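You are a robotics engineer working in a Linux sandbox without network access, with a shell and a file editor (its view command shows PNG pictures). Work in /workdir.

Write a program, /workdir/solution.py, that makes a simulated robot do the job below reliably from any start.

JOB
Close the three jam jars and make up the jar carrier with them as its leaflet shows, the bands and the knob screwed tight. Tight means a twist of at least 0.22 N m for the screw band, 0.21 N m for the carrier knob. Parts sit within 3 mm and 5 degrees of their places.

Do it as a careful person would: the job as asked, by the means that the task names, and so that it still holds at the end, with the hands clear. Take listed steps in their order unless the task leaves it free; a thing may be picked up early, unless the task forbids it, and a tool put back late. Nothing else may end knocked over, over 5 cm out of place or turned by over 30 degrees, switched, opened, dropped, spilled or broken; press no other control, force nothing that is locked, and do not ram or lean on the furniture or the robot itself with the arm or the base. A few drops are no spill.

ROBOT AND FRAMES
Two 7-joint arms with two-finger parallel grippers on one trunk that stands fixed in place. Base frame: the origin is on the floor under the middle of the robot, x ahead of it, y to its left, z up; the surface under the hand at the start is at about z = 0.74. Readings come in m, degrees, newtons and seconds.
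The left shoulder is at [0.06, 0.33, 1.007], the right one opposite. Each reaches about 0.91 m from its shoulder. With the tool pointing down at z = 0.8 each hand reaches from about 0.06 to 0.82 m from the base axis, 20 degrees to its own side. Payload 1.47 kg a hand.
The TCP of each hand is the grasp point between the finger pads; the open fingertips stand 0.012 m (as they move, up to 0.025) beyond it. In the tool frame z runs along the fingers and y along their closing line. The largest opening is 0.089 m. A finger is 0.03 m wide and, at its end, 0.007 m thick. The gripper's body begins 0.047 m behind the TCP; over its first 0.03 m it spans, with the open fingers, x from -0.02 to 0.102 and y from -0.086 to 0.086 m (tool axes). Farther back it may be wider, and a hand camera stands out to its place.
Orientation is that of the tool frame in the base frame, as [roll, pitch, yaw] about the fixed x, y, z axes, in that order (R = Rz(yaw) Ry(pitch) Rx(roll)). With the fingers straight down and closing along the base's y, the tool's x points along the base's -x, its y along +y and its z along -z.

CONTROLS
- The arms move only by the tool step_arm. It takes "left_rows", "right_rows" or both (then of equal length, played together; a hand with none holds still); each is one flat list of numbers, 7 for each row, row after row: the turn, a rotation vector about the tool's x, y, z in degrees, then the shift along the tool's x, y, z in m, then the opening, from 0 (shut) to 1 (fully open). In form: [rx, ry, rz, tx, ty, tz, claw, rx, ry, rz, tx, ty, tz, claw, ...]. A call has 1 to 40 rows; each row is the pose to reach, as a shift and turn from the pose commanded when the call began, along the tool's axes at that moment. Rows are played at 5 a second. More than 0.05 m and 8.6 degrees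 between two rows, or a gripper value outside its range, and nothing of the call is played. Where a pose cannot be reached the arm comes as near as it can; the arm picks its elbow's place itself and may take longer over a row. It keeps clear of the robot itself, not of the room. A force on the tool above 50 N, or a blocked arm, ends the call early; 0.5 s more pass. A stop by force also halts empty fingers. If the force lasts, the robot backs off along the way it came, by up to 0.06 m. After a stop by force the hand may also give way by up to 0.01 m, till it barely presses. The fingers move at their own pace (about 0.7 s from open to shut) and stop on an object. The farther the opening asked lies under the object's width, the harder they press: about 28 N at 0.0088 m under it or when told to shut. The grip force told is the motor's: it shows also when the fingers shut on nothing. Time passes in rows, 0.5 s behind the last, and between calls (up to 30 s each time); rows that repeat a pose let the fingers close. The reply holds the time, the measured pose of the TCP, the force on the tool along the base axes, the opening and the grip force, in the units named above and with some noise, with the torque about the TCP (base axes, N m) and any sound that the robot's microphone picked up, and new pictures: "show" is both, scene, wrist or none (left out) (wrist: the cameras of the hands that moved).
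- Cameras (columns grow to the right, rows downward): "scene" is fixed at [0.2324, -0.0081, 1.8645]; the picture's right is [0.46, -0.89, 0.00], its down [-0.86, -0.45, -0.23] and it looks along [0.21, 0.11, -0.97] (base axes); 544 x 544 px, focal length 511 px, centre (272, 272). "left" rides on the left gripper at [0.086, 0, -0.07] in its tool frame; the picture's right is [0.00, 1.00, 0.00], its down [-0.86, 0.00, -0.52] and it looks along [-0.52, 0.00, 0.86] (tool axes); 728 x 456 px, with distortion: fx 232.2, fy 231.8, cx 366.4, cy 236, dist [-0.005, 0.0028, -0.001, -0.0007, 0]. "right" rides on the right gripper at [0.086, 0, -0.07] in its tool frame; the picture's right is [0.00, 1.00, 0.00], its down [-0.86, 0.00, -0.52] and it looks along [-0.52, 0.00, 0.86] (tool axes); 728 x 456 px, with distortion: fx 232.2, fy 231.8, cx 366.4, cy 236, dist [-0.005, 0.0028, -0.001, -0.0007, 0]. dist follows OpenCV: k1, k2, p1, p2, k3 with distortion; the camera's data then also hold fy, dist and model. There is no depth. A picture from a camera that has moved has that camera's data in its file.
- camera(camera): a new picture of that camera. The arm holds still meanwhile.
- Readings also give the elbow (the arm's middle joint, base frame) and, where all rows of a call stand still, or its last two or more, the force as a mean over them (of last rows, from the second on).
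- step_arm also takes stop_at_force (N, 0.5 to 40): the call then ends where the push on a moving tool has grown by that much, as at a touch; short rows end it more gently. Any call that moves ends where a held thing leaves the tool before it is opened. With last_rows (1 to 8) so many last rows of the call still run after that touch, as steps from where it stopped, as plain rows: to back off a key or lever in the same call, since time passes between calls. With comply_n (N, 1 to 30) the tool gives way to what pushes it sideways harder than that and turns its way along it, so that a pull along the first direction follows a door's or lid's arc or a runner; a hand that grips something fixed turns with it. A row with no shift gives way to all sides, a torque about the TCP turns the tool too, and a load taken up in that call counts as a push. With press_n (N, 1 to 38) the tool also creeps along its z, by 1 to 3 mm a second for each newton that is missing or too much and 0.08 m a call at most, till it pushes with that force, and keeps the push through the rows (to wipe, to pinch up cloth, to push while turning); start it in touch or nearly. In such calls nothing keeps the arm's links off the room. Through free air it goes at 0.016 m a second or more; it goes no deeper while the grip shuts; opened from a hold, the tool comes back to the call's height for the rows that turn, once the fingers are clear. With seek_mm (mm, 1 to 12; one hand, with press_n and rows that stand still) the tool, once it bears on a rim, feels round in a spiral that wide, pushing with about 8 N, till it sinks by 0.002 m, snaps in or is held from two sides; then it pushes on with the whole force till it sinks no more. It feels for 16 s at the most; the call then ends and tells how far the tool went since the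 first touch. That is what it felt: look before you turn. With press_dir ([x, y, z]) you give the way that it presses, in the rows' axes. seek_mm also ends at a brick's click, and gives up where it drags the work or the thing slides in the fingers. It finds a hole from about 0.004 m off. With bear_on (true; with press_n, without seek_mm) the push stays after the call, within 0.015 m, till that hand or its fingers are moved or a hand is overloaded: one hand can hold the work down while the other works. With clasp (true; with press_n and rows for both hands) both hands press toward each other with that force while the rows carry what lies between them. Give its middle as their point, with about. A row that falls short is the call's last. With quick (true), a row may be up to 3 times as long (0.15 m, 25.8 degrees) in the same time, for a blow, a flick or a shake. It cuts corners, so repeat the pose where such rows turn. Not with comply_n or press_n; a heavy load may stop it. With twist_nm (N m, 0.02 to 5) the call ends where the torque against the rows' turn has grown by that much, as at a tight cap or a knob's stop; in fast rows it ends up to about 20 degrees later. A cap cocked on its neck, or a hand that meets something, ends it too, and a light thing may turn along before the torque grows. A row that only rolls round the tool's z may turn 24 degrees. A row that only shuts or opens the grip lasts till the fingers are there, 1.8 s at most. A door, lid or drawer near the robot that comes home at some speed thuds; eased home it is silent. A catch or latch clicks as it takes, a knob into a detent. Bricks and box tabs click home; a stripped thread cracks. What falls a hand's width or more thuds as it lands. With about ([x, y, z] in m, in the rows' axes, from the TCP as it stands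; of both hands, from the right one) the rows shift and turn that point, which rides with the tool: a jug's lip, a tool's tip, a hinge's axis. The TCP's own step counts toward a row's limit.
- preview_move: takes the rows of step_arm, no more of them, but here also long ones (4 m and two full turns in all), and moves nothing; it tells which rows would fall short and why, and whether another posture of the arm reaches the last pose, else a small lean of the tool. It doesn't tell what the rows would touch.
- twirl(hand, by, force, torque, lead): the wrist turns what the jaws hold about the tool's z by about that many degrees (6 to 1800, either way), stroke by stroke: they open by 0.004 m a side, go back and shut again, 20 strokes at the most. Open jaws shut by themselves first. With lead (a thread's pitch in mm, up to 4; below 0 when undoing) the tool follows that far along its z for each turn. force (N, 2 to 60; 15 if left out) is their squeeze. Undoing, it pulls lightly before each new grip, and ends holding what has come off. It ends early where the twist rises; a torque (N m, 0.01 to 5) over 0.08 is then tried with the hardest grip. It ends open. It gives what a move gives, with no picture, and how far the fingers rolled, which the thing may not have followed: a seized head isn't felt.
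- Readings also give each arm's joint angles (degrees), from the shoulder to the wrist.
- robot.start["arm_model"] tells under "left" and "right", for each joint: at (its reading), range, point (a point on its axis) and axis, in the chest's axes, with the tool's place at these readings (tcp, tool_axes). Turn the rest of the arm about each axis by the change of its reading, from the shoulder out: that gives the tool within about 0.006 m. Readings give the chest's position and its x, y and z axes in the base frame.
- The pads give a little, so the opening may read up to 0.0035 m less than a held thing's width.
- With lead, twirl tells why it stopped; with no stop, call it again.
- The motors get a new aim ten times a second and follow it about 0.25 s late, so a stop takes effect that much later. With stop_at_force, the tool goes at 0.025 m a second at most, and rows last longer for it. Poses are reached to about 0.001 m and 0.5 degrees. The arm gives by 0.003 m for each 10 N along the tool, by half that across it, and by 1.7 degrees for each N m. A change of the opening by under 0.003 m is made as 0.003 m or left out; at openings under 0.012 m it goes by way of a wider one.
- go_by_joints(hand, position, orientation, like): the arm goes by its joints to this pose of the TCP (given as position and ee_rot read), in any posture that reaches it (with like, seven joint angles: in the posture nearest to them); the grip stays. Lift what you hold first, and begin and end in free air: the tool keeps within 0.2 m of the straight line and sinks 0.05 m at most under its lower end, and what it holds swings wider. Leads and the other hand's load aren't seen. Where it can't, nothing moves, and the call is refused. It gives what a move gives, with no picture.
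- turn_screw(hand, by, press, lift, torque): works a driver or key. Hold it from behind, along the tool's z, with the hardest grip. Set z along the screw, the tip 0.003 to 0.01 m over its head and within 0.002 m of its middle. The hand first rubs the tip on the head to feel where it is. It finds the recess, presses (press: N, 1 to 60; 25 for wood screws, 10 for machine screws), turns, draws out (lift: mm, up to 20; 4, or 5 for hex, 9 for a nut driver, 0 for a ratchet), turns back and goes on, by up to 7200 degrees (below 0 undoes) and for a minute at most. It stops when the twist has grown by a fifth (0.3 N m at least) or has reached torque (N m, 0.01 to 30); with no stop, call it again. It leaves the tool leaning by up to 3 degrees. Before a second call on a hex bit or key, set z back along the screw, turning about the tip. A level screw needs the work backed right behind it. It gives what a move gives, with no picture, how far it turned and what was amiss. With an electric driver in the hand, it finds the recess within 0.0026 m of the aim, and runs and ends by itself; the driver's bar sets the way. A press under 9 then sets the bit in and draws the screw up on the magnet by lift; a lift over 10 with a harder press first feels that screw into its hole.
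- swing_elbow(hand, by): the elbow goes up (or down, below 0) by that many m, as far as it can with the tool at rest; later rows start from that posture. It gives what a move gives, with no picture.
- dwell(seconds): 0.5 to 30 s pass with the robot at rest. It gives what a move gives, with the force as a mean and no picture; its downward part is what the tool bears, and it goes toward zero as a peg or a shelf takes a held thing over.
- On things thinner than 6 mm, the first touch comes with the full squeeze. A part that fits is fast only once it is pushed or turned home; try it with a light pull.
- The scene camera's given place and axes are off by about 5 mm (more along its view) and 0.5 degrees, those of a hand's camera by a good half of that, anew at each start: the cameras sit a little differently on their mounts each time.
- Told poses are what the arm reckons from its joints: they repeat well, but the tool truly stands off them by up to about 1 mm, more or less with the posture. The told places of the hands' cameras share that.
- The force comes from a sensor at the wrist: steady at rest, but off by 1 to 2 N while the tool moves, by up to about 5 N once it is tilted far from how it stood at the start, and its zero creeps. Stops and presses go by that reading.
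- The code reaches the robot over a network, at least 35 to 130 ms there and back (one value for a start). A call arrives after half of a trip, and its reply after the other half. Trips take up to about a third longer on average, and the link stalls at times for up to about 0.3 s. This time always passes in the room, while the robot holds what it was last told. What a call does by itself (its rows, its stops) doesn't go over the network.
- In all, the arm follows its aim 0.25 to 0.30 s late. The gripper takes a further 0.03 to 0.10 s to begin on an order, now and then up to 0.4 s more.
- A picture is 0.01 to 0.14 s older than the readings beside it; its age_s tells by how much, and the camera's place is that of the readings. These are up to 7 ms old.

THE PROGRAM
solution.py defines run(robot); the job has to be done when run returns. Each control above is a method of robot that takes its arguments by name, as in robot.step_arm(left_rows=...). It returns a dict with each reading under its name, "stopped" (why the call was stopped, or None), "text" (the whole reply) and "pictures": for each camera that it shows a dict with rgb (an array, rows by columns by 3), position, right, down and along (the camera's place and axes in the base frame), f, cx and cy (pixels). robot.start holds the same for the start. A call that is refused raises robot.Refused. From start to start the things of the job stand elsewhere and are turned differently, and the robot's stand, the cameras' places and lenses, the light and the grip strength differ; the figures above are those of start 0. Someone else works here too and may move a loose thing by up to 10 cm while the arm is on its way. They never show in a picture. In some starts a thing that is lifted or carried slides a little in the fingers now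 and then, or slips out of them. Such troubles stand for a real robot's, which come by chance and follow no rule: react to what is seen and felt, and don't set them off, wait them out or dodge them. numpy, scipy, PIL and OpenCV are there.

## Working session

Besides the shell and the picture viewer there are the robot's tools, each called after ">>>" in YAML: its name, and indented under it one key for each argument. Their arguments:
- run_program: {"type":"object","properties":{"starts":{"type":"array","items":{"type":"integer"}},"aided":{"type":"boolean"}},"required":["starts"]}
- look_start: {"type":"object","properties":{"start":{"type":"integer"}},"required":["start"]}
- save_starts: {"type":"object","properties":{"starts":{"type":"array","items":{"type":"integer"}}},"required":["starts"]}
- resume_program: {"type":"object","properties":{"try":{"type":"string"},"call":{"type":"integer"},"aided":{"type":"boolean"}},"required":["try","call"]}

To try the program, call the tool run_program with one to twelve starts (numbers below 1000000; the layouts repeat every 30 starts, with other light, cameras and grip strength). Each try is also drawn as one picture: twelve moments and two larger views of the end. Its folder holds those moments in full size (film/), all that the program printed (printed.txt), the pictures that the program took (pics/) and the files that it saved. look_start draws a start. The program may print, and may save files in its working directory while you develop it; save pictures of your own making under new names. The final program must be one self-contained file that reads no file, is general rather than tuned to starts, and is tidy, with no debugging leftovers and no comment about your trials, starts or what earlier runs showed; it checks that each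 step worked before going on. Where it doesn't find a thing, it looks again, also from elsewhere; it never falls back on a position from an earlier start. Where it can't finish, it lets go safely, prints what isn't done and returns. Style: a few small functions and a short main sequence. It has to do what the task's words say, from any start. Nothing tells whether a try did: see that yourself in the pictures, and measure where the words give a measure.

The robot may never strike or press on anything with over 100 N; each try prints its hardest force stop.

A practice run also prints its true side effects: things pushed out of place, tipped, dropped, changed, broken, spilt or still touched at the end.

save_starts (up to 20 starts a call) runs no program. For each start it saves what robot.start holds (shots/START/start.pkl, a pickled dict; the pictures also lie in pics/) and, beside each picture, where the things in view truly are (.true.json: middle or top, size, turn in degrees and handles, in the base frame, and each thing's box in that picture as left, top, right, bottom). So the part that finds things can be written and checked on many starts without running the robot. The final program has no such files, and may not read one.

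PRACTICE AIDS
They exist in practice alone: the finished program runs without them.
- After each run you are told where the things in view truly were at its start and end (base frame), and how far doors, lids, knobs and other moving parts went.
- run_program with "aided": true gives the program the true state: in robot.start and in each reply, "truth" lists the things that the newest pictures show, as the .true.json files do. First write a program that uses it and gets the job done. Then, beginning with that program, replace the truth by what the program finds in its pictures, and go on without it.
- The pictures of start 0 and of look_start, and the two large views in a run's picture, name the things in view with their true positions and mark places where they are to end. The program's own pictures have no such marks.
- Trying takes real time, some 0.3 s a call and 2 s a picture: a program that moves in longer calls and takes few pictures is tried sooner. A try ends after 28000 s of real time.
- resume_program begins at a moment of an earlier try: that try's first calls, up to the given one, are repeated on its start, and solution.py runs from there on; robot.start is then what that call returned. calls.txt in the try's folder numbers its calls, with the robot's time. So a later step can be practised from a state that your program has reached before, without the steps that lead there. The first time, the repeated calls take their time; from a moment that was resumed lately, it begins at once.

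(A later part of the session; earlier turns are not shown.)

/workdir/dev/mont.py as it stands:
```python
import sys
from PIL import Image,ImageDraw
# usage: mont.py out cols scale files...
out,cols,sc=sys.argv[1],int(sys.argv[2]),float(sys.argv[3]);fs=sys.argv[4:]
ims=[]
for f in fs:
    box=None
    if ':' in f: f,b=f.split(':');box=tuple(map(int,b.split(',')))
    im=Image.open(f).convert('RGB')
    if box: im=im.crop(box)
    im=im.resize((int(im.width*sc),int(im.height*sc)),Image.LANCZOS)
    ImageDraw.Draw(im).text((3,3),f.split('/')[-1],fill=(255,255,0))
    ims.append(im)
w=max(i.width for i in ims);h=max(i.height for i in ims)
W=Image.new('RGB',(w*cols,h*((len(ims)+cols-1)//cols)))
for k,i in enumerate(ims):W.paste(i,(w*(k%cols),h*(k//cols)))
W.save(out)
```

View /workdir/t.png

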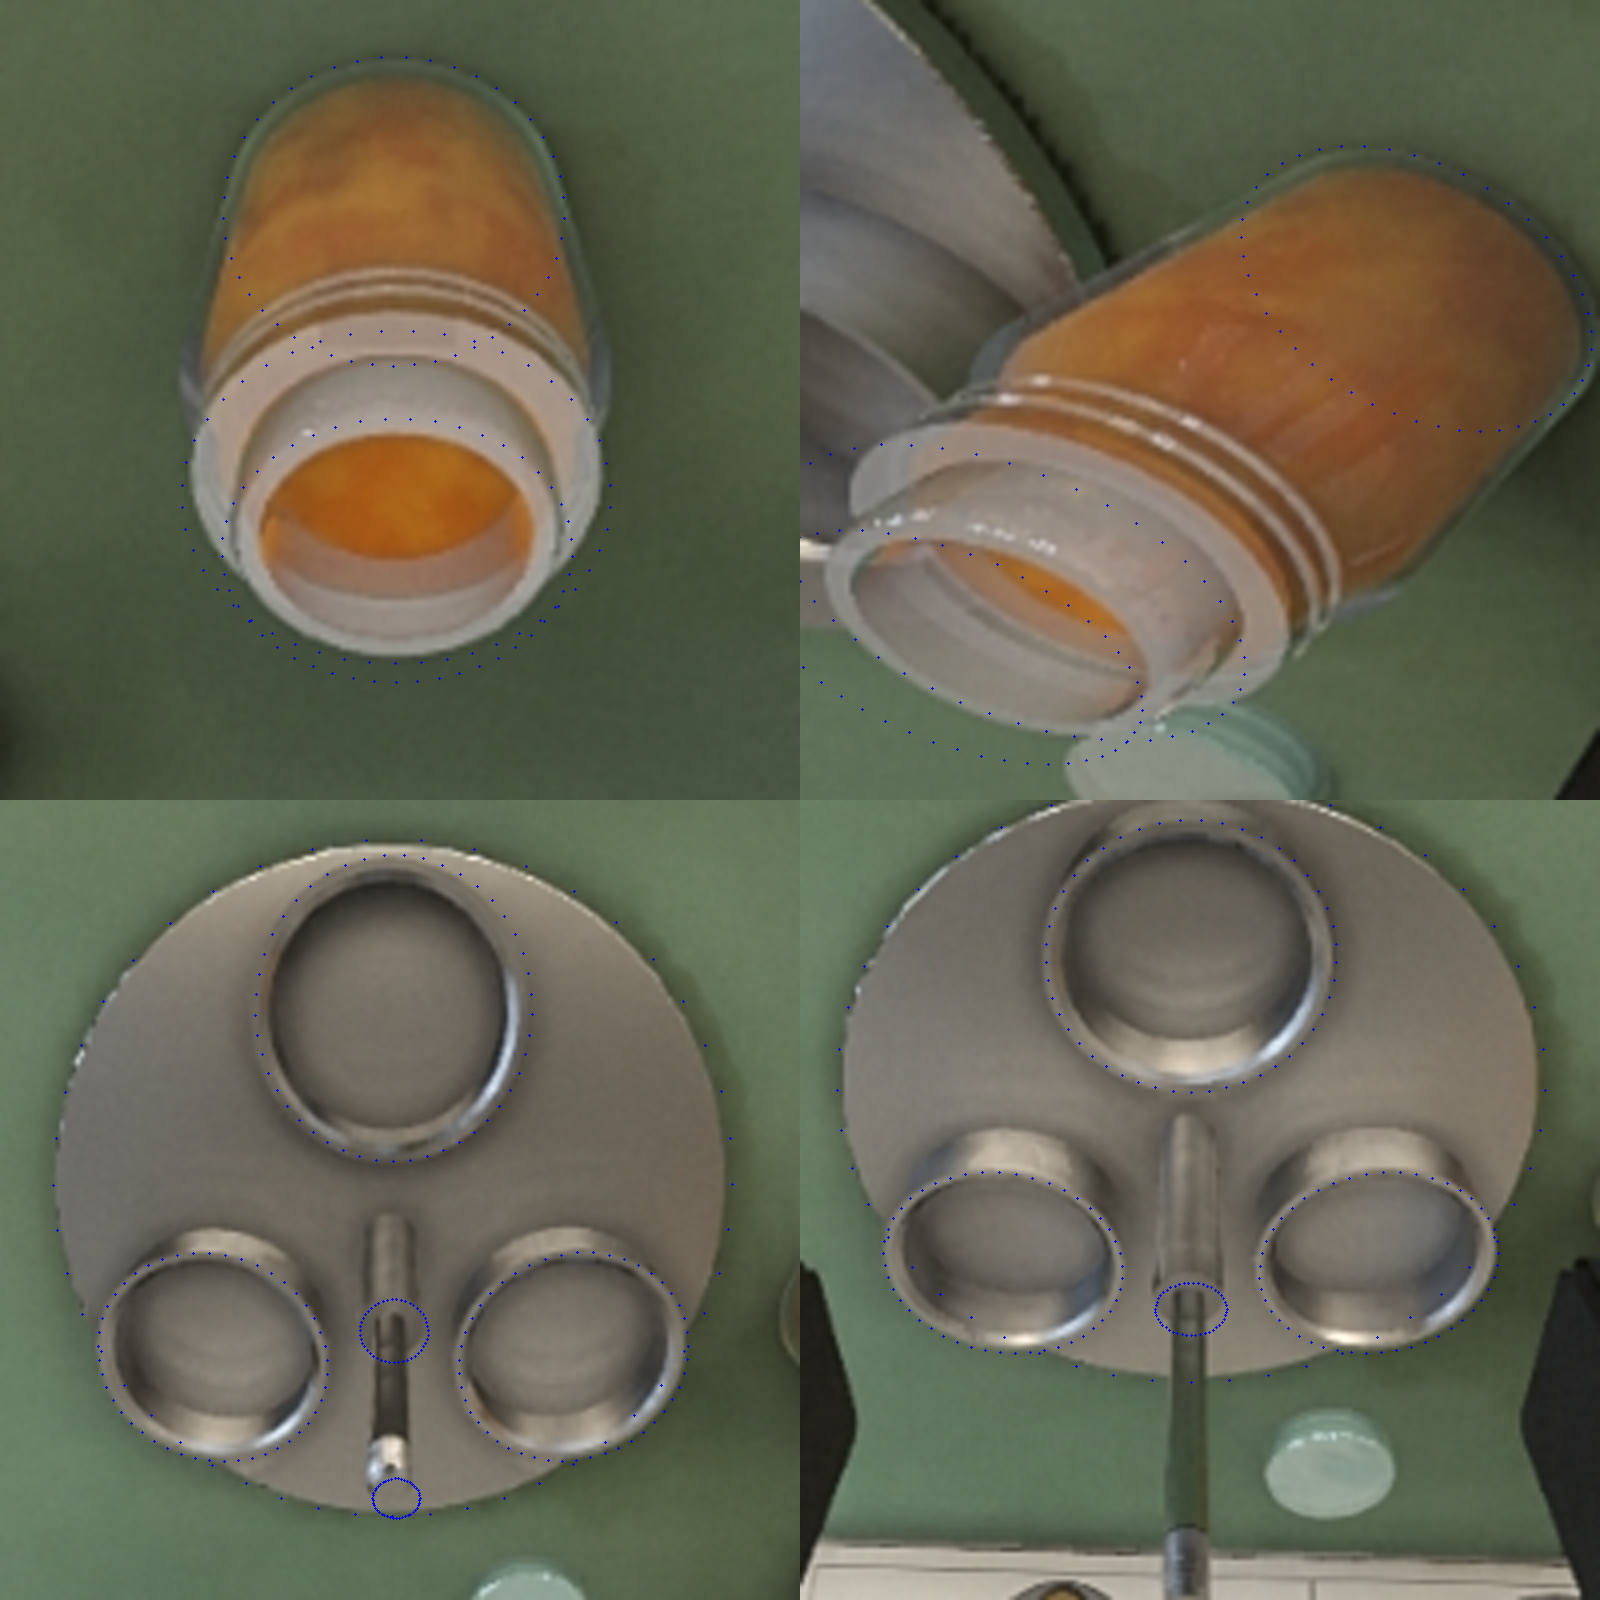

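```bash
cd /workdir; cat > dev/lib0.py <<'E'
import numpy as np, json, pickle
from scipy.spatial.transform import Rotation as Rot
DOWN=np.diag([-1.,1,-1])
def Rz(a): return Rot.from_euler('z',a,degrees=True).as_matrix()
def Ry(a): return Rot.from_euler('y',a,degrees=True).as_matrix()
def Rx(a): return Rot.from_euler('x',a,degrees=True).as_matrix()
def ori(phi,tilt=0): return Rz(phi-180)@Ry(tilt)@DOWN
W=0.0887
def tip(w): 
    y=0.035465-(W-w)/2
    return 0.012+np.sqrt(0.055**2-y*y)-0.04204
def extra(r):
    return ' | '.join(l for l in r['text'].split('\n') if not l.startswith(('left_','right_','chest','time_s')) and 'joints allow' not in l and not l.startswith('truth'))[:400]
def show(r,*names):
    for t in r.get('truth',[]):
        if any(n in t['name'] for n in names): print('   T',t['name'],t['centre'],'yaw',t['yaw'],'tilt',t['tilt'],t['foot_top_z'],t['size'])
class Arm:
    def __init__(s,robot,h):
        s.robot=robot;s.h=h;s.sync(robot.start);s.grip=1.0
    def sync(s,r):
        s.r=r;s.p=np.array(r[s.h+'_position']);s.R=Rot.from_euler('xyz',r[s.h+'_ee_rot'],degrees=True).as_matrix()
    def log(s,r,what):
        h=s.h
        print(f"{r['time_s']:.1f}",h[0],what,'->',r[h+'_position'],r[h+'_ee_rot'],'F',r[h+'_contact_force'],'T',r[h+'_wrist_torque'],'w',r[h+'_width'],r[h+'_gripper_force'],'q7',r[h+'_joint angles'][6],r['stopped'] or '',extra(r))
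    def go(s,p=None,R=None,w=None,step=0.04,hold=0,**kw):
        p=s.p if p is None else np.array(p,float);R=s.R if R is None else R
        if w is not None:s.grip=min(1,w/W)
        rv=Rot.from_matrix(s.R.T@R).as_rotvec(degrees=True);t=s.R.T@(p-s.p)
        n=int(max(1,np.ceil(np.linalg.norm(t)/step),np.ceil(np.linalg.norm(rv)/8)))
        rows=[]
        for i in list(range(1,n+1))+[n]*hold: rows+=[*(rv*i/n),*(t*i/n),s.grip]
        r=s.robot.step_arm(**{s.h+'_rows':[float(x) for x in rows]},**kw)
        s.r=r
        if r['stopped'] or 'press_n' in kw: s.sync(r)
        else: s.p,s.R=p,R
        s.log(r,f'go {np.round(p,4)}')
        return r
    def z(s,z,**kw): return s.go([s.p[0],s.p[1],z],**kw)
    def shot(s,*names):
        r=s.robot.camera(camera=s.h);show(r,*names)
        return r
    def twirl(s,**kw):
        r=s.robot.twirl(hand=s.h,**kw);s.sync(r);s.log(r,f'twirl {kw}');s.grip=r[s.h+'_width']/W;return r
E
cat dev/lib0.py > solution.py; cat >> solution.py <<'E'
def run(robot):
    L=Arm(robot,'left');R=Arm(robot,'right')
    R.go([0.35,-0.42,1.0],DOWN)
    C=np.array([0.5,0.09])
    for (x,y),a,path in (((0.508,0.4),60,[180,250,330,420]),((0.523,0.245),300,[420,330,300]),((0.352,0.518),180,[300,250,200])):
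        L.go([x,y,0.96],ori(path[0]),w=W)
        for ph in path[1:]: L.go(R=ori(ph))
        L.z(0.80,hold=1)
        L.go(w=0.045,hold=4)
        L.shot('jar')
        L.z(0.96,hold=3)
        L.shot('jar')
        q=C+0.062*np.array([np.cos(np.radians(a)),np.sin(np.radians(a))])
        if a==60: L.go([0.56,0.3,0.96])
        L.go([*q,0.96] if a==60 else [q[0]+0.0,q[1],0.99])
        L.z(0.835,hold=2)
        L.shot('jar')
        L.z(0.80,stop_at_force=8)
        L.shot('jar')
        L.go(w=0.075,hold=3)
        L.z(0.96)
        L.shot('jar')
    L.go([0.35,0.42,1.0])
    R.go([0.486,-0.15,0.85],ori(180+16+90-180),w=0.06)
    R.z(0.752+tip(0.049),hold=2)
    R.shot('ring')
    for w in (0.053,0.050,0.047,0.044):
        R.go(w=w,hold=3);R.shot('ring')
    R.z(0.79,hold=2);R.shot('ring')
E
```

```text
(no output)
```

>>> run_program:
  starts: [0]
  aided: true

```text
start 0: the program ran to its end; ended at 88 s after 65 calls; force stops 0; side effects: none; picture: runs/004_start0/film.png
truly, at the start (base frame, m): jar carrier middle [0.5, 0.09, 0.813], turned -90.0 degrees; glass-top jar middle [0.508, 0.4, 0.782], turned -78.0 degrees; sealing ring middle [0.486, -0.15, 0.756], turned -74.0 degrees; glass disc lid middle [0.65, 0.142, 0.746], turned 21.0 degrees; glass-top jar middle [0.523, 0.245, 0.782], turned 69.0 degrees; sealing ring middle [0.508, -0.229, 0.756], turned -74.0 degrees; glass disc lid middle [0.335, 0.083, 0.746], turned 23.0 degrees; glass-top jar middle [0.352, 0.518, 0.782], turned 145.0 degrees; sealing ring middle [0.53, -0.308, 0.756], turned -74.0 degrees; glass disc lid middle [0.68, -0.134, 0.746], turned 153.0 degrees; wooden sleeve middle [0.711, -0.265, 0.77], turned 14.0 degrees; screw band middle [0.63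, 0.279, 0.753], turned -92.0 degrees; screw band middle [0.339, 0.17, 0.753], turned -157.0 degrees; screw band middle [0.405, 0.266, 0.753], turned -57.0 degrees; carrier knob middle [0.315, -0.12, 0.755], turned -16.0 degrees; ribbed drying board middle [0.508, -0.229, 0.747], turned -74.0 degrees
truly, at the end (base frame, m): jar carrier middle [0.5, 0.09, 0.813], turned -90.0 degrees; glass-top jar middle [0.531, 0.144, 0.79], turned -78.0 degrees; sealing ring middle [0.485, -0.15, 0.756], turned -74.0 degrees; glass disc lid middle [0.65, 0.142, 0.746], turned 21.0 degrees; glass-top jar middle [0.531, 0.036, 0.79], turned 69.0 degrees; sealing ring middle [0.508, -0.229, 0.756], turned -74.0 degrees; glass disc lid middle [0.335, 0.083, 0.746], turned 23.0 degrees; glass-top jar middle [0.439, 0.09, 0.79], turned 145.0 degrees; sealing ring middle [0.53, -0.308, 0.756], turned -74.0 degrees; glass disc lid middle [0.68, -0.134, 0.746], turned 153.0 degrees; wooden sleeve middle [0.711, -0.265, 0.77], turned 14.0 degrees; screw band middle [0.63, 0.279, 0.753], turned -92.0 degrees; screw band middle [0.339, 0.17, 0.753], turned -157.0 degrees; screw band middle [0.405, 0.266, 0.753], turned -57.0 degrees; carrier knob middle [0.315, -0.12, 0.755], turned -16.0 degrees; ribbed drying board middle [0.508, -0.229, 0.747], turned -74.0 degrees
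4, 0.2, 0.5] T [-0.02, -0.06, 0.01] w 0.06 0.1 q7 -94.8  
   T sealing ring [0.486, -0.15, 0.756] yaw -74.0 tilt 0 [0.754, 0.758] [0.049, 0.049, 0.004]
   T sealing ring [0.508, -0.229, 0.756] yaw -74.0 tilt 0 [0.754, 0.758] [0.049, 0.049, 0.004]
   T sealing ring [0.53, -0.308, 0.756] yaw -74.0 tilt 0 [0.754, 0.758] [0.049, 0.049, 0.004]
81.7 r go [ 0.486  -0.15    0.7747] -> [0.4863, -0.15, 0.7748] [180.0, -0.1, 106.2] F [-0.3, 0.1, 0.5] T [-0.02, -0.05, 0.01] w 0.0528 0.1 q7 -94.8  
   T sealing ring [0.486, -0.15, 0.756] yaw -74.0 tilt 0 [0.754, 0.758] [0.049, 0.049, 0.004]
   T sealing ring [0.508, -0.229, 0.756] yaw -74.0 tilt 0 [0.754, 0.758] [0.049, 0.049, 0.004]
   T sealing ring [0.53, -0.308, 0.756] yaw -74.0 tilt 0 [0.754, 0.758] [0.049, 0.049, 0.004]
83.2 r go [ 0.486  -0.15    0.7747] -> [0.4863, -0.15, 0.7748] [180.0, -0.1, 106.2] F [-0.2, 0.3, 0.4] T [-0.04, -0.04, 0.01] w 0.05 0.1 q7 -94.8  
   T sealing ring [0.486, -0.15, 0.756] yaw -74.0 tilt 0 [0.754, 0.758] [0.049, 0.049, 0.004]
   T sealing ring [0.508, -0.229, 0.756] yaw -74.0 tilt 0 [0.754, 0.758] [0.049, 0.049, 0.004]
   T sealing ring [0.53, -0.308, 0.756] yaw -74.0 tilt 0 [0.754, 0.758] [0.049, 0.049, 0.004]
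84.6 r go [ 0.486  -0.15    0.7747] -> [0.4863, -0.15, 0.7748] [180.0, -0.1, 106.2] F [-0.2, 0.1, 0.4] T [-0.01, -0.04, 0.01] w 0.0471 0.8 q7 -94.8  
   T sealing ring [0.486, -0.15, 0.756] yaw -74.0 tilt 0 [0.754, 0.758] [0.049, 0.049, 0.004]
   T sealing ring [0.508, -0.229, 0.756] yaw -74.0 tilt 0 [0.754, 0.758] [0.049, 0.049, 0.004]
   T sealing ring [0.53, -0.308, 0.756] yaw -74.0 tilt 0 [0.754, 0.758] [0.049, 0.049, 0.004]
86.3 r go [ 0.486  -0.15    0.7747] -> [0.4863, -0.15, 0.7748] [180.0, -0.1, 106.2] F [-0.3, 0.2, 0.5] T [-0.03, -0.05, 0.01] w 0.0445 0.8 q7 -94.8  
   T sealing ring [0.486, -0.15, 0.756] yaw -74.0 tilt 0 [0.754, 0.758] [0.049, 0.049, 0.004]
   T sealing ring [0.508, -0.229, 0.756] yaw -74.0 tilt 0 [0.754, 0.758] [0.049, 0.049, 0.004]
   T sealing ring [0.53, -0.308, 0.756] yaw -74.0 tilt 0 [0.754, 0.758] [0.049, 0.049, 0.004]
87.5 r go [ 0.486 -0.15   0.79 ] -> [0.4859, -0.1503, 0.7895] [180.0, -0.1, 106.2] F [0.0, 0.2, -0.1] T [-0.03, 0.0, 0.0] w 0.0441 0.2 q7 -93.4  
   T sealing ring [0.485, -0.15, 0.756] yaw -74.0 tilt 0 [0.754, 0.758] [0.049, 0.049, 0.004]
   T sealing ring [0.508, -0.229, 0.756] yaw -74.0 tilt 0 [0.754, 0.758] [0.049, 0.049, 0.004]
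   T sealing ring [0.53, -0.308, 0.756] yaw -74.0 tilt 0 [0.754, 0.758] [0.049, 0.049, 0.004]
```

```bash
cd /workdir; grep -v "^   T" runs/004_start0/printed.txt | cut -c1-260 | head -22; grep -A3 "0.96 " runs/004_start0/printed.txt | grep "T glass" | head -3; ls runs/004_start0/pics | grep png | tr '\n' ' '; cat runs/004_start0/calls.txt | tr '\n' ';'
```

```text
2.5 r go [ 0.35 -0.42  1.  ] -> [0.3498, -0.4204, 0.9998] [179.8, 0.1, -180.0] F [-0.2, 0.4, 0.3] T [-0.07, -0.03, 0.0] w 0.0887 0.0 q7 -166.9  
4.5 l go [0.508 0.4   0.96 ] -> [0.5076, 0.3996, 0.9602] [180.0, -0.1, 180.0] F [0.4, -0.3, 0.4] T [0.01, 0.04, 0.0] w 0.0887 0.0 q7 -175.4  
6.9 l go [0.508 0.4   0.96 ] -> [0.5082, 0.4002, 0.9601] [-180.0, 0.0, -109.9] F [0.1, 0.2, -0.1] T [-0.03, 0.01, 0.01] w 0.0887 0.0 q7 -112.5  
9.7 l go [0.508 0.4   0.96 ] -> [0.5083, 0.3998, 0.9602] [180.0, -0.1, -30.0] F [0.2, 0.1, 0.1] T [-0.02, 0.03, 0.01] w 0.0887 0.1 q7 -35.1  
12.7 l go [0.508 0.4   0.96 ] -> [0.5081, 0.3998, 0.96] [179.8, -0.1, 60.1] F [0.3, 0.2, 0.2] T [-0.03, 0.03, 0.0] w 0.0887 0.0 q7 54.1  
14.3 l go [0.508 0.4   0.8  ] -> [0.5076, 0.3999, 0.799] [180.0, 0.0, 60.0] F [0.0, 0.2, 0.3] T [-0.03, 0.0, 0.01] w 0.0887 0.1 q7 34.1  
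16.3 l go [0.508 0.4   0.8  ] -> [0.5082, 0.4002, 0.8002] [179.8, -0.1, 60.0] F [0.9, -0.6, 3.2] T [-0.08, 0.04, -0.01] w 0.058 27.9 q7 34.1  
18.3 l go [0.508 0.4   0.96 ] -> [0.5077, 0.4001, 0.9595] [180.0, 0.0, 60.1] F [0.3, 0.0, -2.4] T [0.0, 0.05, 0.0] w 0.058 28.1 q7 54.6  
19.6 l go [0.56 0.3  0.96] -> [0.5602, 0.3, 0.9596] [180.0, -0.1, 60.1] F [0.5, 0.6, -1.9] T [-0.06, 0.05, 0.01] w 0.058 28.5 q7 57.7  
21.0 l go [0.531  0.1437 0.96  ] -> [0.5306, 0.1437, 0.9602] [180.0, -0.1, 60.1] F [0.1, 0.3, -2.1] T [-0.03, 0.01, 0.01] w 0.058 27.9 q7 76.0  
22.8 l go [0.531  0.1437 0.835 ] -> [0.5305, 0.1441, 0.8349] [180.0, 0.0, 60.0] F [0.3, 0.0, -2.7] T [-0.01, 0.04, 0.0] w 0.058 27.8 q7 68.6  
25.0 l go [0.531  0.1437 0.8   ] -> [0.531, 0.1433, 0.8082] [179.9, 0.0, 60.0] F [0.1, -0.2, -2.2] T [0.03, 0.02, 0.0] w 0.058 27.8 q7 66.7 stopped in row 1 (left hand): the force on the tool changed by as much as was asked; the commanded pose now lies on the 
26.8 l go [0.531  0.1433 0.8082] -> [0.5311, 0.1433, 0.8082] [180.0, 0.0, 60.0] F [0.1, 0.0, 0.0] T [0.01, 0.01, 0.0] w 0.0752 0.0 q7 66.7  
28.2 l go [0.531  0.1433 0.96  ] -> [0.5308, 0.1437, 0.9595] [179.9, 0.0, 60.1] F [0.1, -0.5, -0.2] T [0.08, 0.01, 0.01] w 0.0752 0.0 q7 76.5  
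29.6 l go [0.523 0.245 0.96 ] -> [0.5231, 0.2455, 0.9601] [179.9, 0.0, 60.1] F [0.1, 0.0, 0.1] T [0.0, 0.01, 0.01] w 0.0887 0.1 q7 69.8  
32.7 l go [0.523 0.245 0.96 ] -> [0.5235, 0.2451, 0.9601] [-179.9, -0.1, -30.0] F [0.0, 0.0, 0.2] T [0.0, -0.01, 0.0] w 0.0887 0.1 q7 -20.1  
34.2 l go [0.523 0.245 0.96 ] -> [0.5235, 0.2452, 0.9601] [-179.9, -0.1, -60.2] F [0.0, -0.1, 0.0] T [0.02, 0.0, -0.01] w 0.0887 0.0 q7 -50.3  
35.8 l go [0.523 0.245 0.8  ] -> [0.5228, 0.2455, 0.8] [179.9, 0.2, -60.2] F [-0.2, -0.1, 0.2] T [0.02, -0.03, 0.01] w 0.0887 0.0 q7 -61.5  
37.8 l go [0.523 0.245 0.8  ] -> [0.5228, 0.2454, 0.8002] [180.0, 0.1, -60.2] F [-0.1, -0.1, 0.1] T [-0.01, -0.02, 0.01] w 0.0576 27.9 q7 -61.5  
39.8 l go [0.523 0.245 0.96 ] -> [0.523, 0.2458, 0.9602] [179.9, 0.2, -60.2] F [0.1, 0.0, -2.3] T [0.01, 0.01, 0.0] w 0.0576 28.3 q7 -50.3  
41.7 l go [0.531  0.0363 0.99  ] -> [0.5315, 0.0363, 0.9892] [180.0, 0.2, -60.2] F [0.4, 0.4, -2.2] T [-0.05, 0.04, 0.0] w 0.0576 27.8 q7 -34.3  
43.5 l go [0.531  0.0363 0.835 ] -> [0.5306, 0.0367, 0.8351] [179.9, 0.1, -60.2] F [-0.2, 0.0, -2.2] T [0.01, -0.04, 0.01] w 0.0576 28.4 q7 -38.8  
   T glass-top jar [0.508, 0.4, 0.942] yaw -78.0 tilt 0 [0.899, 0.984] [0.058, 0.058, 0.084]
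   T glass-top jar [0.523, 0.245, 0.782] yaw 69.0 tilt 0 [0.74, 0.824] [0.058, 0.058, 0.084]
   T glass-top jar [0.53, 0.145, 0.817] yaw -78.0 tilt 0 [0.775, 0.859] [0.058, 0.058, 0.084]
000_left.png 000_right.png 000_scene.png 010_left.png 013_left.png 017_left.png 020_left.png 023_left.png 031_left.png 033_left.png 037_left.png 039_left.png 043_left.png 051_left.png 053_left.png 057_left.png 059_left.png 063_left.png 068_right.png 070_right.png 072_right.png 075_right.png 077_right.png 079_right.png 1 2.5 s step_arm;2 4.5 s step_arm;3 6.9 s step_arm;4 9.7 s step_arm;5 12.7 s step_arm;6 14.3 s step_arm;7 16.3 s step_arm;8 16.3 s camera;9 18.3 s step_arm;10 18.4 s camera;11 19.6 s step_arm;12 21.0 s step_arm;13 22.8 s step_arm;14 22.8 s camera;15 25.0 s step_arm;16 25.0 s camera;17 26.8 s step_arm;18 28.2 s step_arm;19 28.3 s camera;20 29.6 s step_arm;21 32.7 s step_arm;22 34.2 s step_arm;23 35.8 s step_arm;24 37.8 s step_arm;25 37.8 s camera;26 39.8 s step_arm;27 39.9 s camera;28 41.7 s step_arm;29 43.5 s step_arm;30 43.5 s camera;31 45.7 s step_arm;32 45.8 s camera;33 47.4 s step_arm;34 48.9 s step_arm;35 49.0 s camera;36 52.9 s step_arm;37 55.8 s step_arm;38 57.8 s step_arm;39 59.3 s step_arm;40 61.3 s step_arm;41 61.4 s camera;42 63.4 s step_arm;43 63.5 s camera;44 66.4 s step_arm;45 68.2 s step_arm;46 68.3 s camera;47 70.4 s step_arm;48 70.5 s camera;49 72.1 s step_arm;50 73.4 s step_arm;51 73.5 s camera;52 76.1 s step_arm;53 78.7 s step_arm;54 80.0 s step_arm;55 80.1 s camera;56 81.7 s step_arm;57 81.8 s camera;58 83.2 s step_arm;59 83.2 s camera;60 84.6 s step_arm;61 84.7 s camera;62 86.3 s step_arm;63 86.3 s camera;64 87.5 s step_arm;65 87.6 s camera;
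```

```bash
cd /workdir; grep "stopped in row" runs/004_start0/printed.txt | cut -c150-700; P=runs/004_start0/pics; B=240,170,490,410; python3 dev/mont.py t2.png 4 2 $P/013_left.png:$B $P/017_left.png:$B $P/020_left.png:$B $P/063_left.png:$B $P/068_right.png:$B $P/075_right.png:$B $P/077_right.png:$B $P/079_right.png:$B
```

```text
n row 1 (left hand): the force on the tool changed by as much as was asked; the commanded pose now lies on the row's line, as far along as the tool got stopped in row 1 (left hand): the force on the tool changed by as much as was asked; the commanded pose now lies on the row's line, as far along as the tool got
opped in row 1 (left hand): the force on the tool changed by as much as was asked; the commanded pose now lies on the row's line, as far along as the tool got stopped in row 1 (left hand): the force on the tool changed by as much as was asked; the commanded pose now lies on the row's line, as far along as the tool got
ped in row 1 (left hand): the force on the tool changed by as much as was asked; the commanded pose now lies on the row's line, as far along as the tool got stopped in row 1 (left hand): the force on the tool changed by as much as was asked; the commanded pose now lies on the row's line, as far along as the tool got
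```

View /workdir/t2.png

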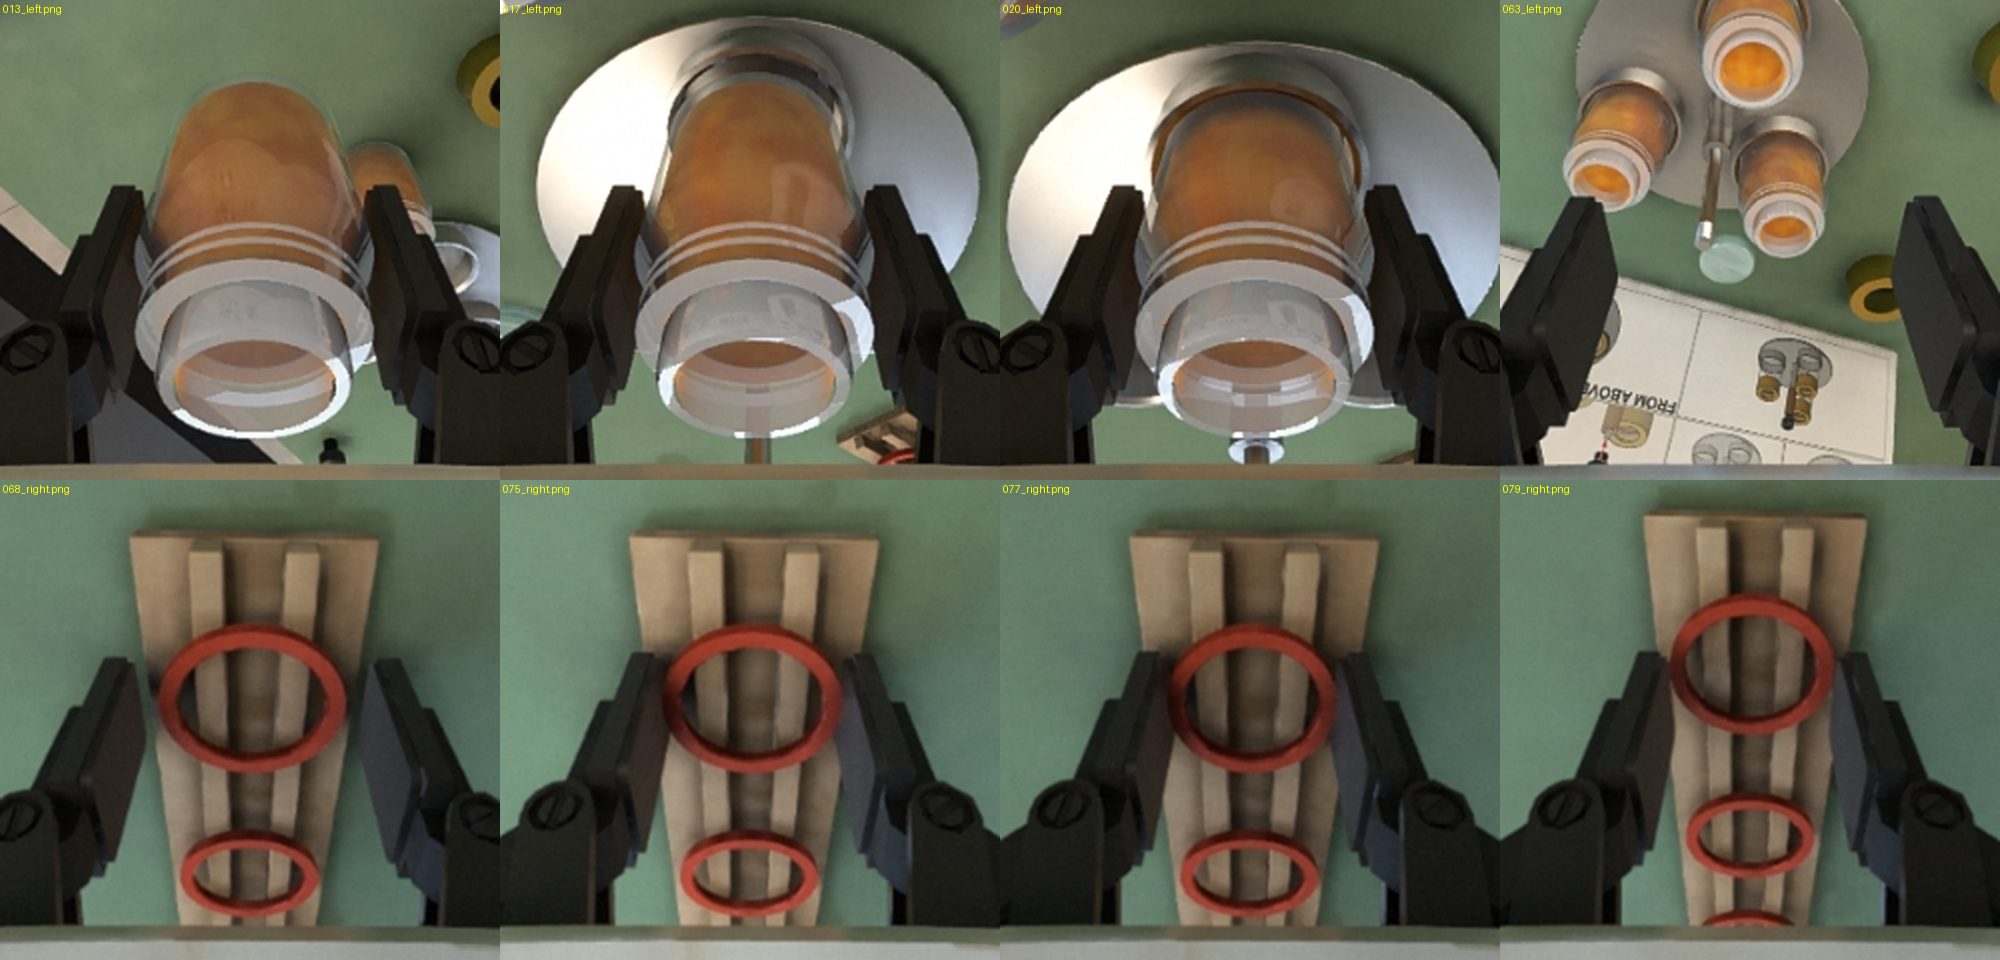

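```bash
cd /workdir; cat dev/lib0.py > solution.py; cat >> solution.py <<'E'
def run(robot):
    L=Arm(robot,'left');R=Arm(robot,'right')
    def ring(r,y):
        for t in r['truth']:
            if 'ring' in t['name'] and abs(t['centre'][1]-y)<0.03: print('    T',t)
    R.go([0.486,-0.15,0.85],ori(106),w=0.06)
    R.go([0.486,-0.15,0.79],hold=1)
    R.z(0.76,stop_at_force=4)
    print('board top', R.p[2]-tip(0.06))
    R.z(R.p[2]+0.002,hold=2)
    R.go(w=0.046,hold=3);ring(R.shot(),-.15)
    R.z(R.p[2]+0.004,hold=3);ring(R.shot(),-.15)
    R.z(R.p[2]+0.004,hold=3);ring(R.shot(),-.15)
    R.z(R.p[2]+0.01,hold=3);ring(R.shot(),-.15)
    R.z(0.81,hold=3);ring(R.shot(),-.15)
    R.z(0.773,step=0.01,hold=1);R.go(w=0.06,hold=2);R.z(0.80)
    # harder squeeze
    R.go([0.508,-0.229,0.80]);R.z(0.772,hold=2)
    R.go(w=0.040,hold=3);ring(R.shot(),-.229)
    R.z(0.80,step=0.007,hold=3);ring(R.shot(),-.229)
    R.z(0.773,step=0.01,hold=1);R.go(w=0.06,hold=2);R.z(0.80)
    # by its wall
    c=np.array([0.53,-0.308])+0.0222*np.array([np.cos(np.radians(16)),np.sin(np.radians(16))])
    R.go([*c,0.80],w=0.016,hold=3);R.z(0.7745,hold=2);ring(R.shot(),-.308)
    R.go(w=0,hold=4);ring(R.shot(),-.308)
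    R.z(0.81,hold=3);ring(R.shot(),-.308)
E
```

```text
(no output)
```

>>> resume_program:
  try: "runs/004_start0"
  call: 52
  aided: true

```text
start 0: the program ran to its end; ended at 113 s after 33 calls; force stops 0; side effects: jc ring2 is still touched; picture: runs/005_start0/film.png
truly, at the start (base frame, m): jar carrier middle [0.5, 0.09, 0.813], turned -90.0 degrees; glass-top jar middle [0.508, 0.4, 0.782], turned -78.0 degrees; sealing ring middle [0.486, -0.15, 0.756], turned -74.0 degrees; glass disc lid middle [0.65, 0.142, 0.746], turned 21.0 degrees; glass-top jar middle [0.523, 0.245, 0.782], turned 69.0 degrees; sealing ring middle [0.508, -0.229, 0.756], turned -74.0 degrees; glass disc lid middle [0.335, 0.083, 0.746], turned 23.0 degrees; glass-top jar middle [0.352, 0.518, 0.782], turned 145.0 degrees; sealing ring middle [0.53, -0.308, 0.756], turned -74.0 degrees; glass disc lid middle [0.68, -0.134, 0.746], turned 153.0 degrees; wooden sleeve middle [0.711, -0.265, 0.77], turned 14.0 degrees; screw band middle [0.63, 0.279, 0.753], turned -92.0 degrees; screw band middle [0.339, 0.17, 0.753], turned -157.0 degrees; screw band middle [0.405, 0.266, 0.753], turned -57.0 degrees; carrier knob middle [0.315, -0.12, 0.755], turned -16.0 degrees; ribbed drying board middle [0.508, -0.229, 0.747], turned -74.0 degrees
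truly, at the end (base frame, m): jar carrier middle [0.5, 0.09, 0.813], turned -90.0 degrees; glass-top jar middle [0.531, 0.144, 0.79], turned -78.0 degrees; sealing ring middle [0.49, -0.151, 0.756], turned -71.0 degrees; glass disc lid middle [0.65, 0.142, 0.746], turned 21.0 degrees; glass-top jar middle [0.531, 0.036, 0.79], turned 69.0 degrees; sealing ring middle [0.511, -0.229, 0.756], turned -73.0 degrees; glass disc lid middle [0.335, 0.083, 0.746], turned 23.0 degrees; glass-top jar middle [0.439, 0.09, 0.79], turned 145.0 degrees; sealing ring middle [0.532, -0.308, 0.787], turned -76.0 degrees; glass disc lid middle [0.68, -0.134, 0.746], turned 153.0 degrees; wooden sleeve middle [0.711, -0.265, 0.77], turned 14.0 degrees; screw band middle [0.63, 0.279, 0.753], turned -92.0 degrees; screw band middle [0.339, 0.17, 0.753], turned -157.0 degrees; screw band middle [0.405, 0.266, 0.753], turned -57.0 degrees; carrier knob middle [0.315, -0.12, 0.755], turned -16.0 degrees; ribbed drying board middle [0.512, -0.229, 0.747], turned -73.0 degrees
-0.15, 0.7993] [-180.0, 0.2, 106.2] F [-0.3, 0.1, -0.2] T [0.0, -0.03, 0.0] w 0.06 0.1 q7 -91.4  
96.3 r go [ 0.508 -0.229  0.8  ] -> [0.5074, -0.2291, 0.8006] [-180.0, 0.1, 106.2] F [0.0, 0.3, 0.2] T [-0.02, -0.01, 0.0] w 0.06 0.1 q7 -102.1  
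97.5 r go [ 0.508 -0.229  0.772] -> [0.5075, -0.2295, 0.7724] [-180.0, 0.2, 106.1] F [0.0, 0.3, 0.1] T [-0.05, -0.01, 0.0] w 0.06 0.1 q7 -104.4  
99.2 r go [ 0.508 -0.229  0.772] -> [0.5075, -0.2294, 0.7724] [-180.0, 0.2, 106.1] F [-0.3, 0.2, 0.5] T [-0.03, -0.03, -0.01] w 0.0405 1.1 q7 -104.4  
    T {'name': 'sealing ring', 'centre': [0.507, -0.229, 0.756], 'size': [0.049, 0.049, 0.004], 'yaw': -74.0, 'tilt': 0, 'foot_top_z': [0.754, 0.758]}
101.5 r go [ 0.508 -0.229  0.8  ] -> [0.5072, -0.229, 0.8] [-180.0, 0.2, 106.1] F [-0.5, 0.2, 0.0] T [-0.03, -0.07, 0.0] w 0.0401 0.1 q7 -101.7  
    T {'name': 'sealing ring', 'centre': [0.507, -0.228, 0.756], 'size': [0.049, 0.049, 0.004], 'yaw': -74.0, 'tilt': 0, 'foot_top_z': [0.754, 0.758]}
103.0 r go [ 0.508 -0.229  0.773] -> [0.509, -0.2289, 0.7821] [-179.7, 0.0, 106.0] F [-6.3, -1.0, 19.5] T [-0.11, 0.46, 0.0] w 0.042 5.1 q7 -104.4  
105.3 r go [ 0.508 -0.229  0.773] -> [0.5092, -0.2293, 0.7826] [-179.7, 0.0, 106.0] F [0.0, 0.3, 0.0] T [-0.04, -0.01, 0.0] w 0.06 0.0 q7 -104.2  
106.2 r go [ 0.508 -0.229  0.8  ] -> [0.5069, -0.2287, 0.8003] [179.9, -0.1, 106.0] F [-0.2, 0.3, 0.1] T [-0.04, -0.03, 0.0] w 0.06 0.0 q7 -102.5  
108.0 r go [ 0.5513 -0.3019  0.8   ] -> [0.5508, -0.3016, 0.8004] [179.9, 0.0, 106.1] F [0.0, 0.2, 0.3] T [-0.03, -0.01, 0.0] w 0.0163 0.1 q7 -114.1  
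109.1 r go [ 0.5513 -0.3019  0.7745] -> [0.5526, -0.3015, 0.7794] [179.8, -0.1, 106.2] F [-1.3, 1.4, 9.6] T [-0.04, 0.14, -0.01] w 0.0163 0.2 q7 -115.7  
    T {'name': 'sealing ring', 'centre': [0.534, -0.308, 0.756], 'size': [0.049, 0.049, 0.004], 'yaw': -73.0, 'tilt': 0, 'foot_top_z': [0.754, 0.758]}
111.0 r go [ 0.5513 -0.3019  0.7745] -> [0.5512, -0.3023, 0.7794] [179.9, -0.1, 106.1] F [-3.5, 0.6, 10.9] T [-0.1, 0.19, -0.01] w 0.0108 27.3 q7 -115.8  
    T {'name': 'sealing ring', 'centre': [0.532, -0.307, 0.756], 'size': [0.049, 0.049, 0.004], 'yaw': -76.0, 'tilt': 1, 'foot_top_z': [0.754, 0.758]}
112.5 r go [ 0.5513 -0.3019  0.81  ] -> [0.5506, -0.3027, 0.8103] [180.0, 0.1, 106.1] F [-0.2, 0.4, -0.2] T [-0.06, -0.03, 0.0] w 0.0108 27.9 q7 -112.9  
    T {'name': 'sealing ring', 'centre': [0.532, -0.308, 0.787], 'size': [0.049, 0.049, 0.004], 'yaw': -76.0, 'tilt': 1, 'foot_top_z': [0.785, 0.789]}
```

```bash
cd /workdir; cut -c1-220 runs/005_start0/printed.txt | head -22;  P=runs/005_start0/pics; B=240,170,490,410; python3 dev/mont.py t2.png 4 2 $(ls $P/*_right.png | tail -n 10 | sed "s/$/:$B/")
```

```text
78.7 r go [ 0.486 -0.15   0.85 ] -> [0.4861, -0.1498, 0.85] [-179.8, 0.0, 106.0] F [-0.4, 0.3, 0.1] T [-0.06, -0.08, 0.0] w 0.06 0.0 q7 -87.8  
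79.8 r go [ 0.486 -0.15   0.79 ] -> [0.486, -0.1509, 0.7898] [-179.9, 0.0, 106.2] F [0.1, 0.1, 0.4] T [-0.02, 0.01, 0.0] w 0.06 0.1 q7 -92.6  
81.7 r go [ 0.486 -0.15   0.76 ] -> [0.4861, -0.1503, 0.7667] [-179.9, 0.0, 106.2] F [-0.3, 0.2, -0.1] T [-0.04, -0.05, 0.0] w 0.06 0.1 q7 -95.4 stopped in row 1 (right hand): the force on the tool changed by as much as 
board top 0.7459546007695126
82.9 r go [ 0.4861 -0.1503  0.7687] -> [0.4857, -0.1504, 0.7685] [-179.9, 0.0, 106.2] F [0.0, 0.1, -0.1] T [-0.03, -0.01, 0.0] w 0.06 0.1 q7 -95.2  
84.5 r go [ 0.4861 -0.1503  0.7687] -> [0.4861, -0.1503, 0.7697] [179.9, 0.0, 106.2] F [0.1, 0.0, 2.8] T [-0.04, -0.01, 0.0] w 0.0464 0.8 q7 -95.1  
    T {'name': 'sealing ring', 'centre': [0.486, -0.15, 0.756], 'size': [0.049, 0.049, 0.004], 'yaw': -73.0, 'tilt': 0, 'foot_top_z': [0.754, 0.758]}
85.9 r go [ 0.4861 -0.1503  0.7727] -> [0.4865, -0.1501, 0.7726] [-179.9, 0.0, 106.2] F [0.3, 0.1, 0.0] T [-0.02, 0.03, 0.0] w 0.046 0.3 q7 -94.8  
    T {'name': 'sealing ring', 'centre': [0.486, -0.15, 0.756], 'size': [0.049, 0.049, 0.004], 'yaw': -72.0, 'tilt': 0, 'foot_top_z': [0.754, 0.758]}
87.4 r go [ 0.4861 -0.1503  0.7767] -> [0.4863, -0.1505, 0.7771] [-179.9, 0.0, 106.2] F [0.1, 0.3, -0.1] T [-0.04, 0.01, 0.0] w 0.046 0.1 q7 -94.4  
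    T {'name': 'sealing ring', 'centre': [0.486, -0.151, 0.756], 'size': [0.049, 0.049, 0.004], 'yaw': -72.0, 'tilt': 0, 'foot_top_z': [0.754, 0.758]}
88.9 r go [ 0.4861 -0.1503  0.7867] -> [0.4861, -0.1504, 0.7863] [-179.9, 0.0, 106.2] F [-0.2, 0.3, 0.0] T [-0.05, -0.03, -0.01] w 0.046 0.0 q7 -93.5  
    T {'name': 'sealing ring', 'centre': [0.486, -0.151, 0.756], 'size': [0.049, 0.049, 0.004], 'yaw': -72.0, 'tilt': 0, 'foot_top_z': [0.754, 0.758]}
90.3 r go [ 0.4861 -0.1503  0.81  ] -> [0.4862, -0.1504, 0.8099] [-179.9, 0.0, 106.2] F [-0.1, 0.1, -0.1] T [-0.01, -0.02, -0.01] w 0.046 0.0 q7 -91.4  
    T {'name': 'sealing ring', 'centre': [0.486, -0.151, 0.756], 'size': [0.049, 0.049, 0.004], 'yaw': -72.0, 'tilt': 0, 'foot_top_z': [0.754, 0.758]}
92.0 r go [ 0.4861 -0.1503  0.773 ] -> [0.4873, -0.1491, 0.7811] [-179.7, -0.2, 106.2] F [-5.1, -0.7, 16.8] T [-0.17, 0.3, -0.01] w 0.0477 4.0 q7 -93.9  
94.2 r go [ 0.4861 -0.1503  0.773 ] -> [0.4872, -0.1494, 0.7817] [-179.4, -0.1, 106.2] F [-0.1, 0.2, 0.2] T [-0.02, -0.02, 0.0] w 0.06 0.0 q7 -93.7  
95.0 r go [ 0.4861 -0.1503  0.8   ] -> [0.4856, -0.15, 0.7993] [-180.0, 0.2, 106.2] F [-0.3, 0.1, -0.2] T [0.0, -0.03, 0.0] w 0.06 0.1 q7 -91.4  
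96.3 r go [ 0.508 -0.229  0.8  ] -> [0.5074, -0.2291, 0.8006] [-180.0, 0.1, 106.2] F [0.0, 0.3, 0.2] T [-0.02, -0.01, 0.0] w 0.06 0.1 q7 -102.1  
97.5 r go [ 0.508 -0.229  0.772] -> [0.5075, -0.2295, 0.7724] [-180.0, 0.2, 106.1] F [0.0, 0.3, 0.1] T [-0.05, -0.01, 0.0] w 0.06 0.1 q7 -104.4  
99.2 r go [ 0.508 -0.229  0.772] -> [0.5075, -0.2294, 0.7724] [-180.0, 0.2, 106.1] F [-0.3, 0.2, 0.5] T [-0.03, -0.03, -0.01] w 0.0405 1.1 q7 -104.4  
    T {'name': 'sealing ring', 'centre': [0.507, -0.229, 0.756], 'size': [0.049, 0.049, 0.004], 'yaw': -74.0, 'tilt': 0, 'foot_top_z': [0.754, 0.758]}
```

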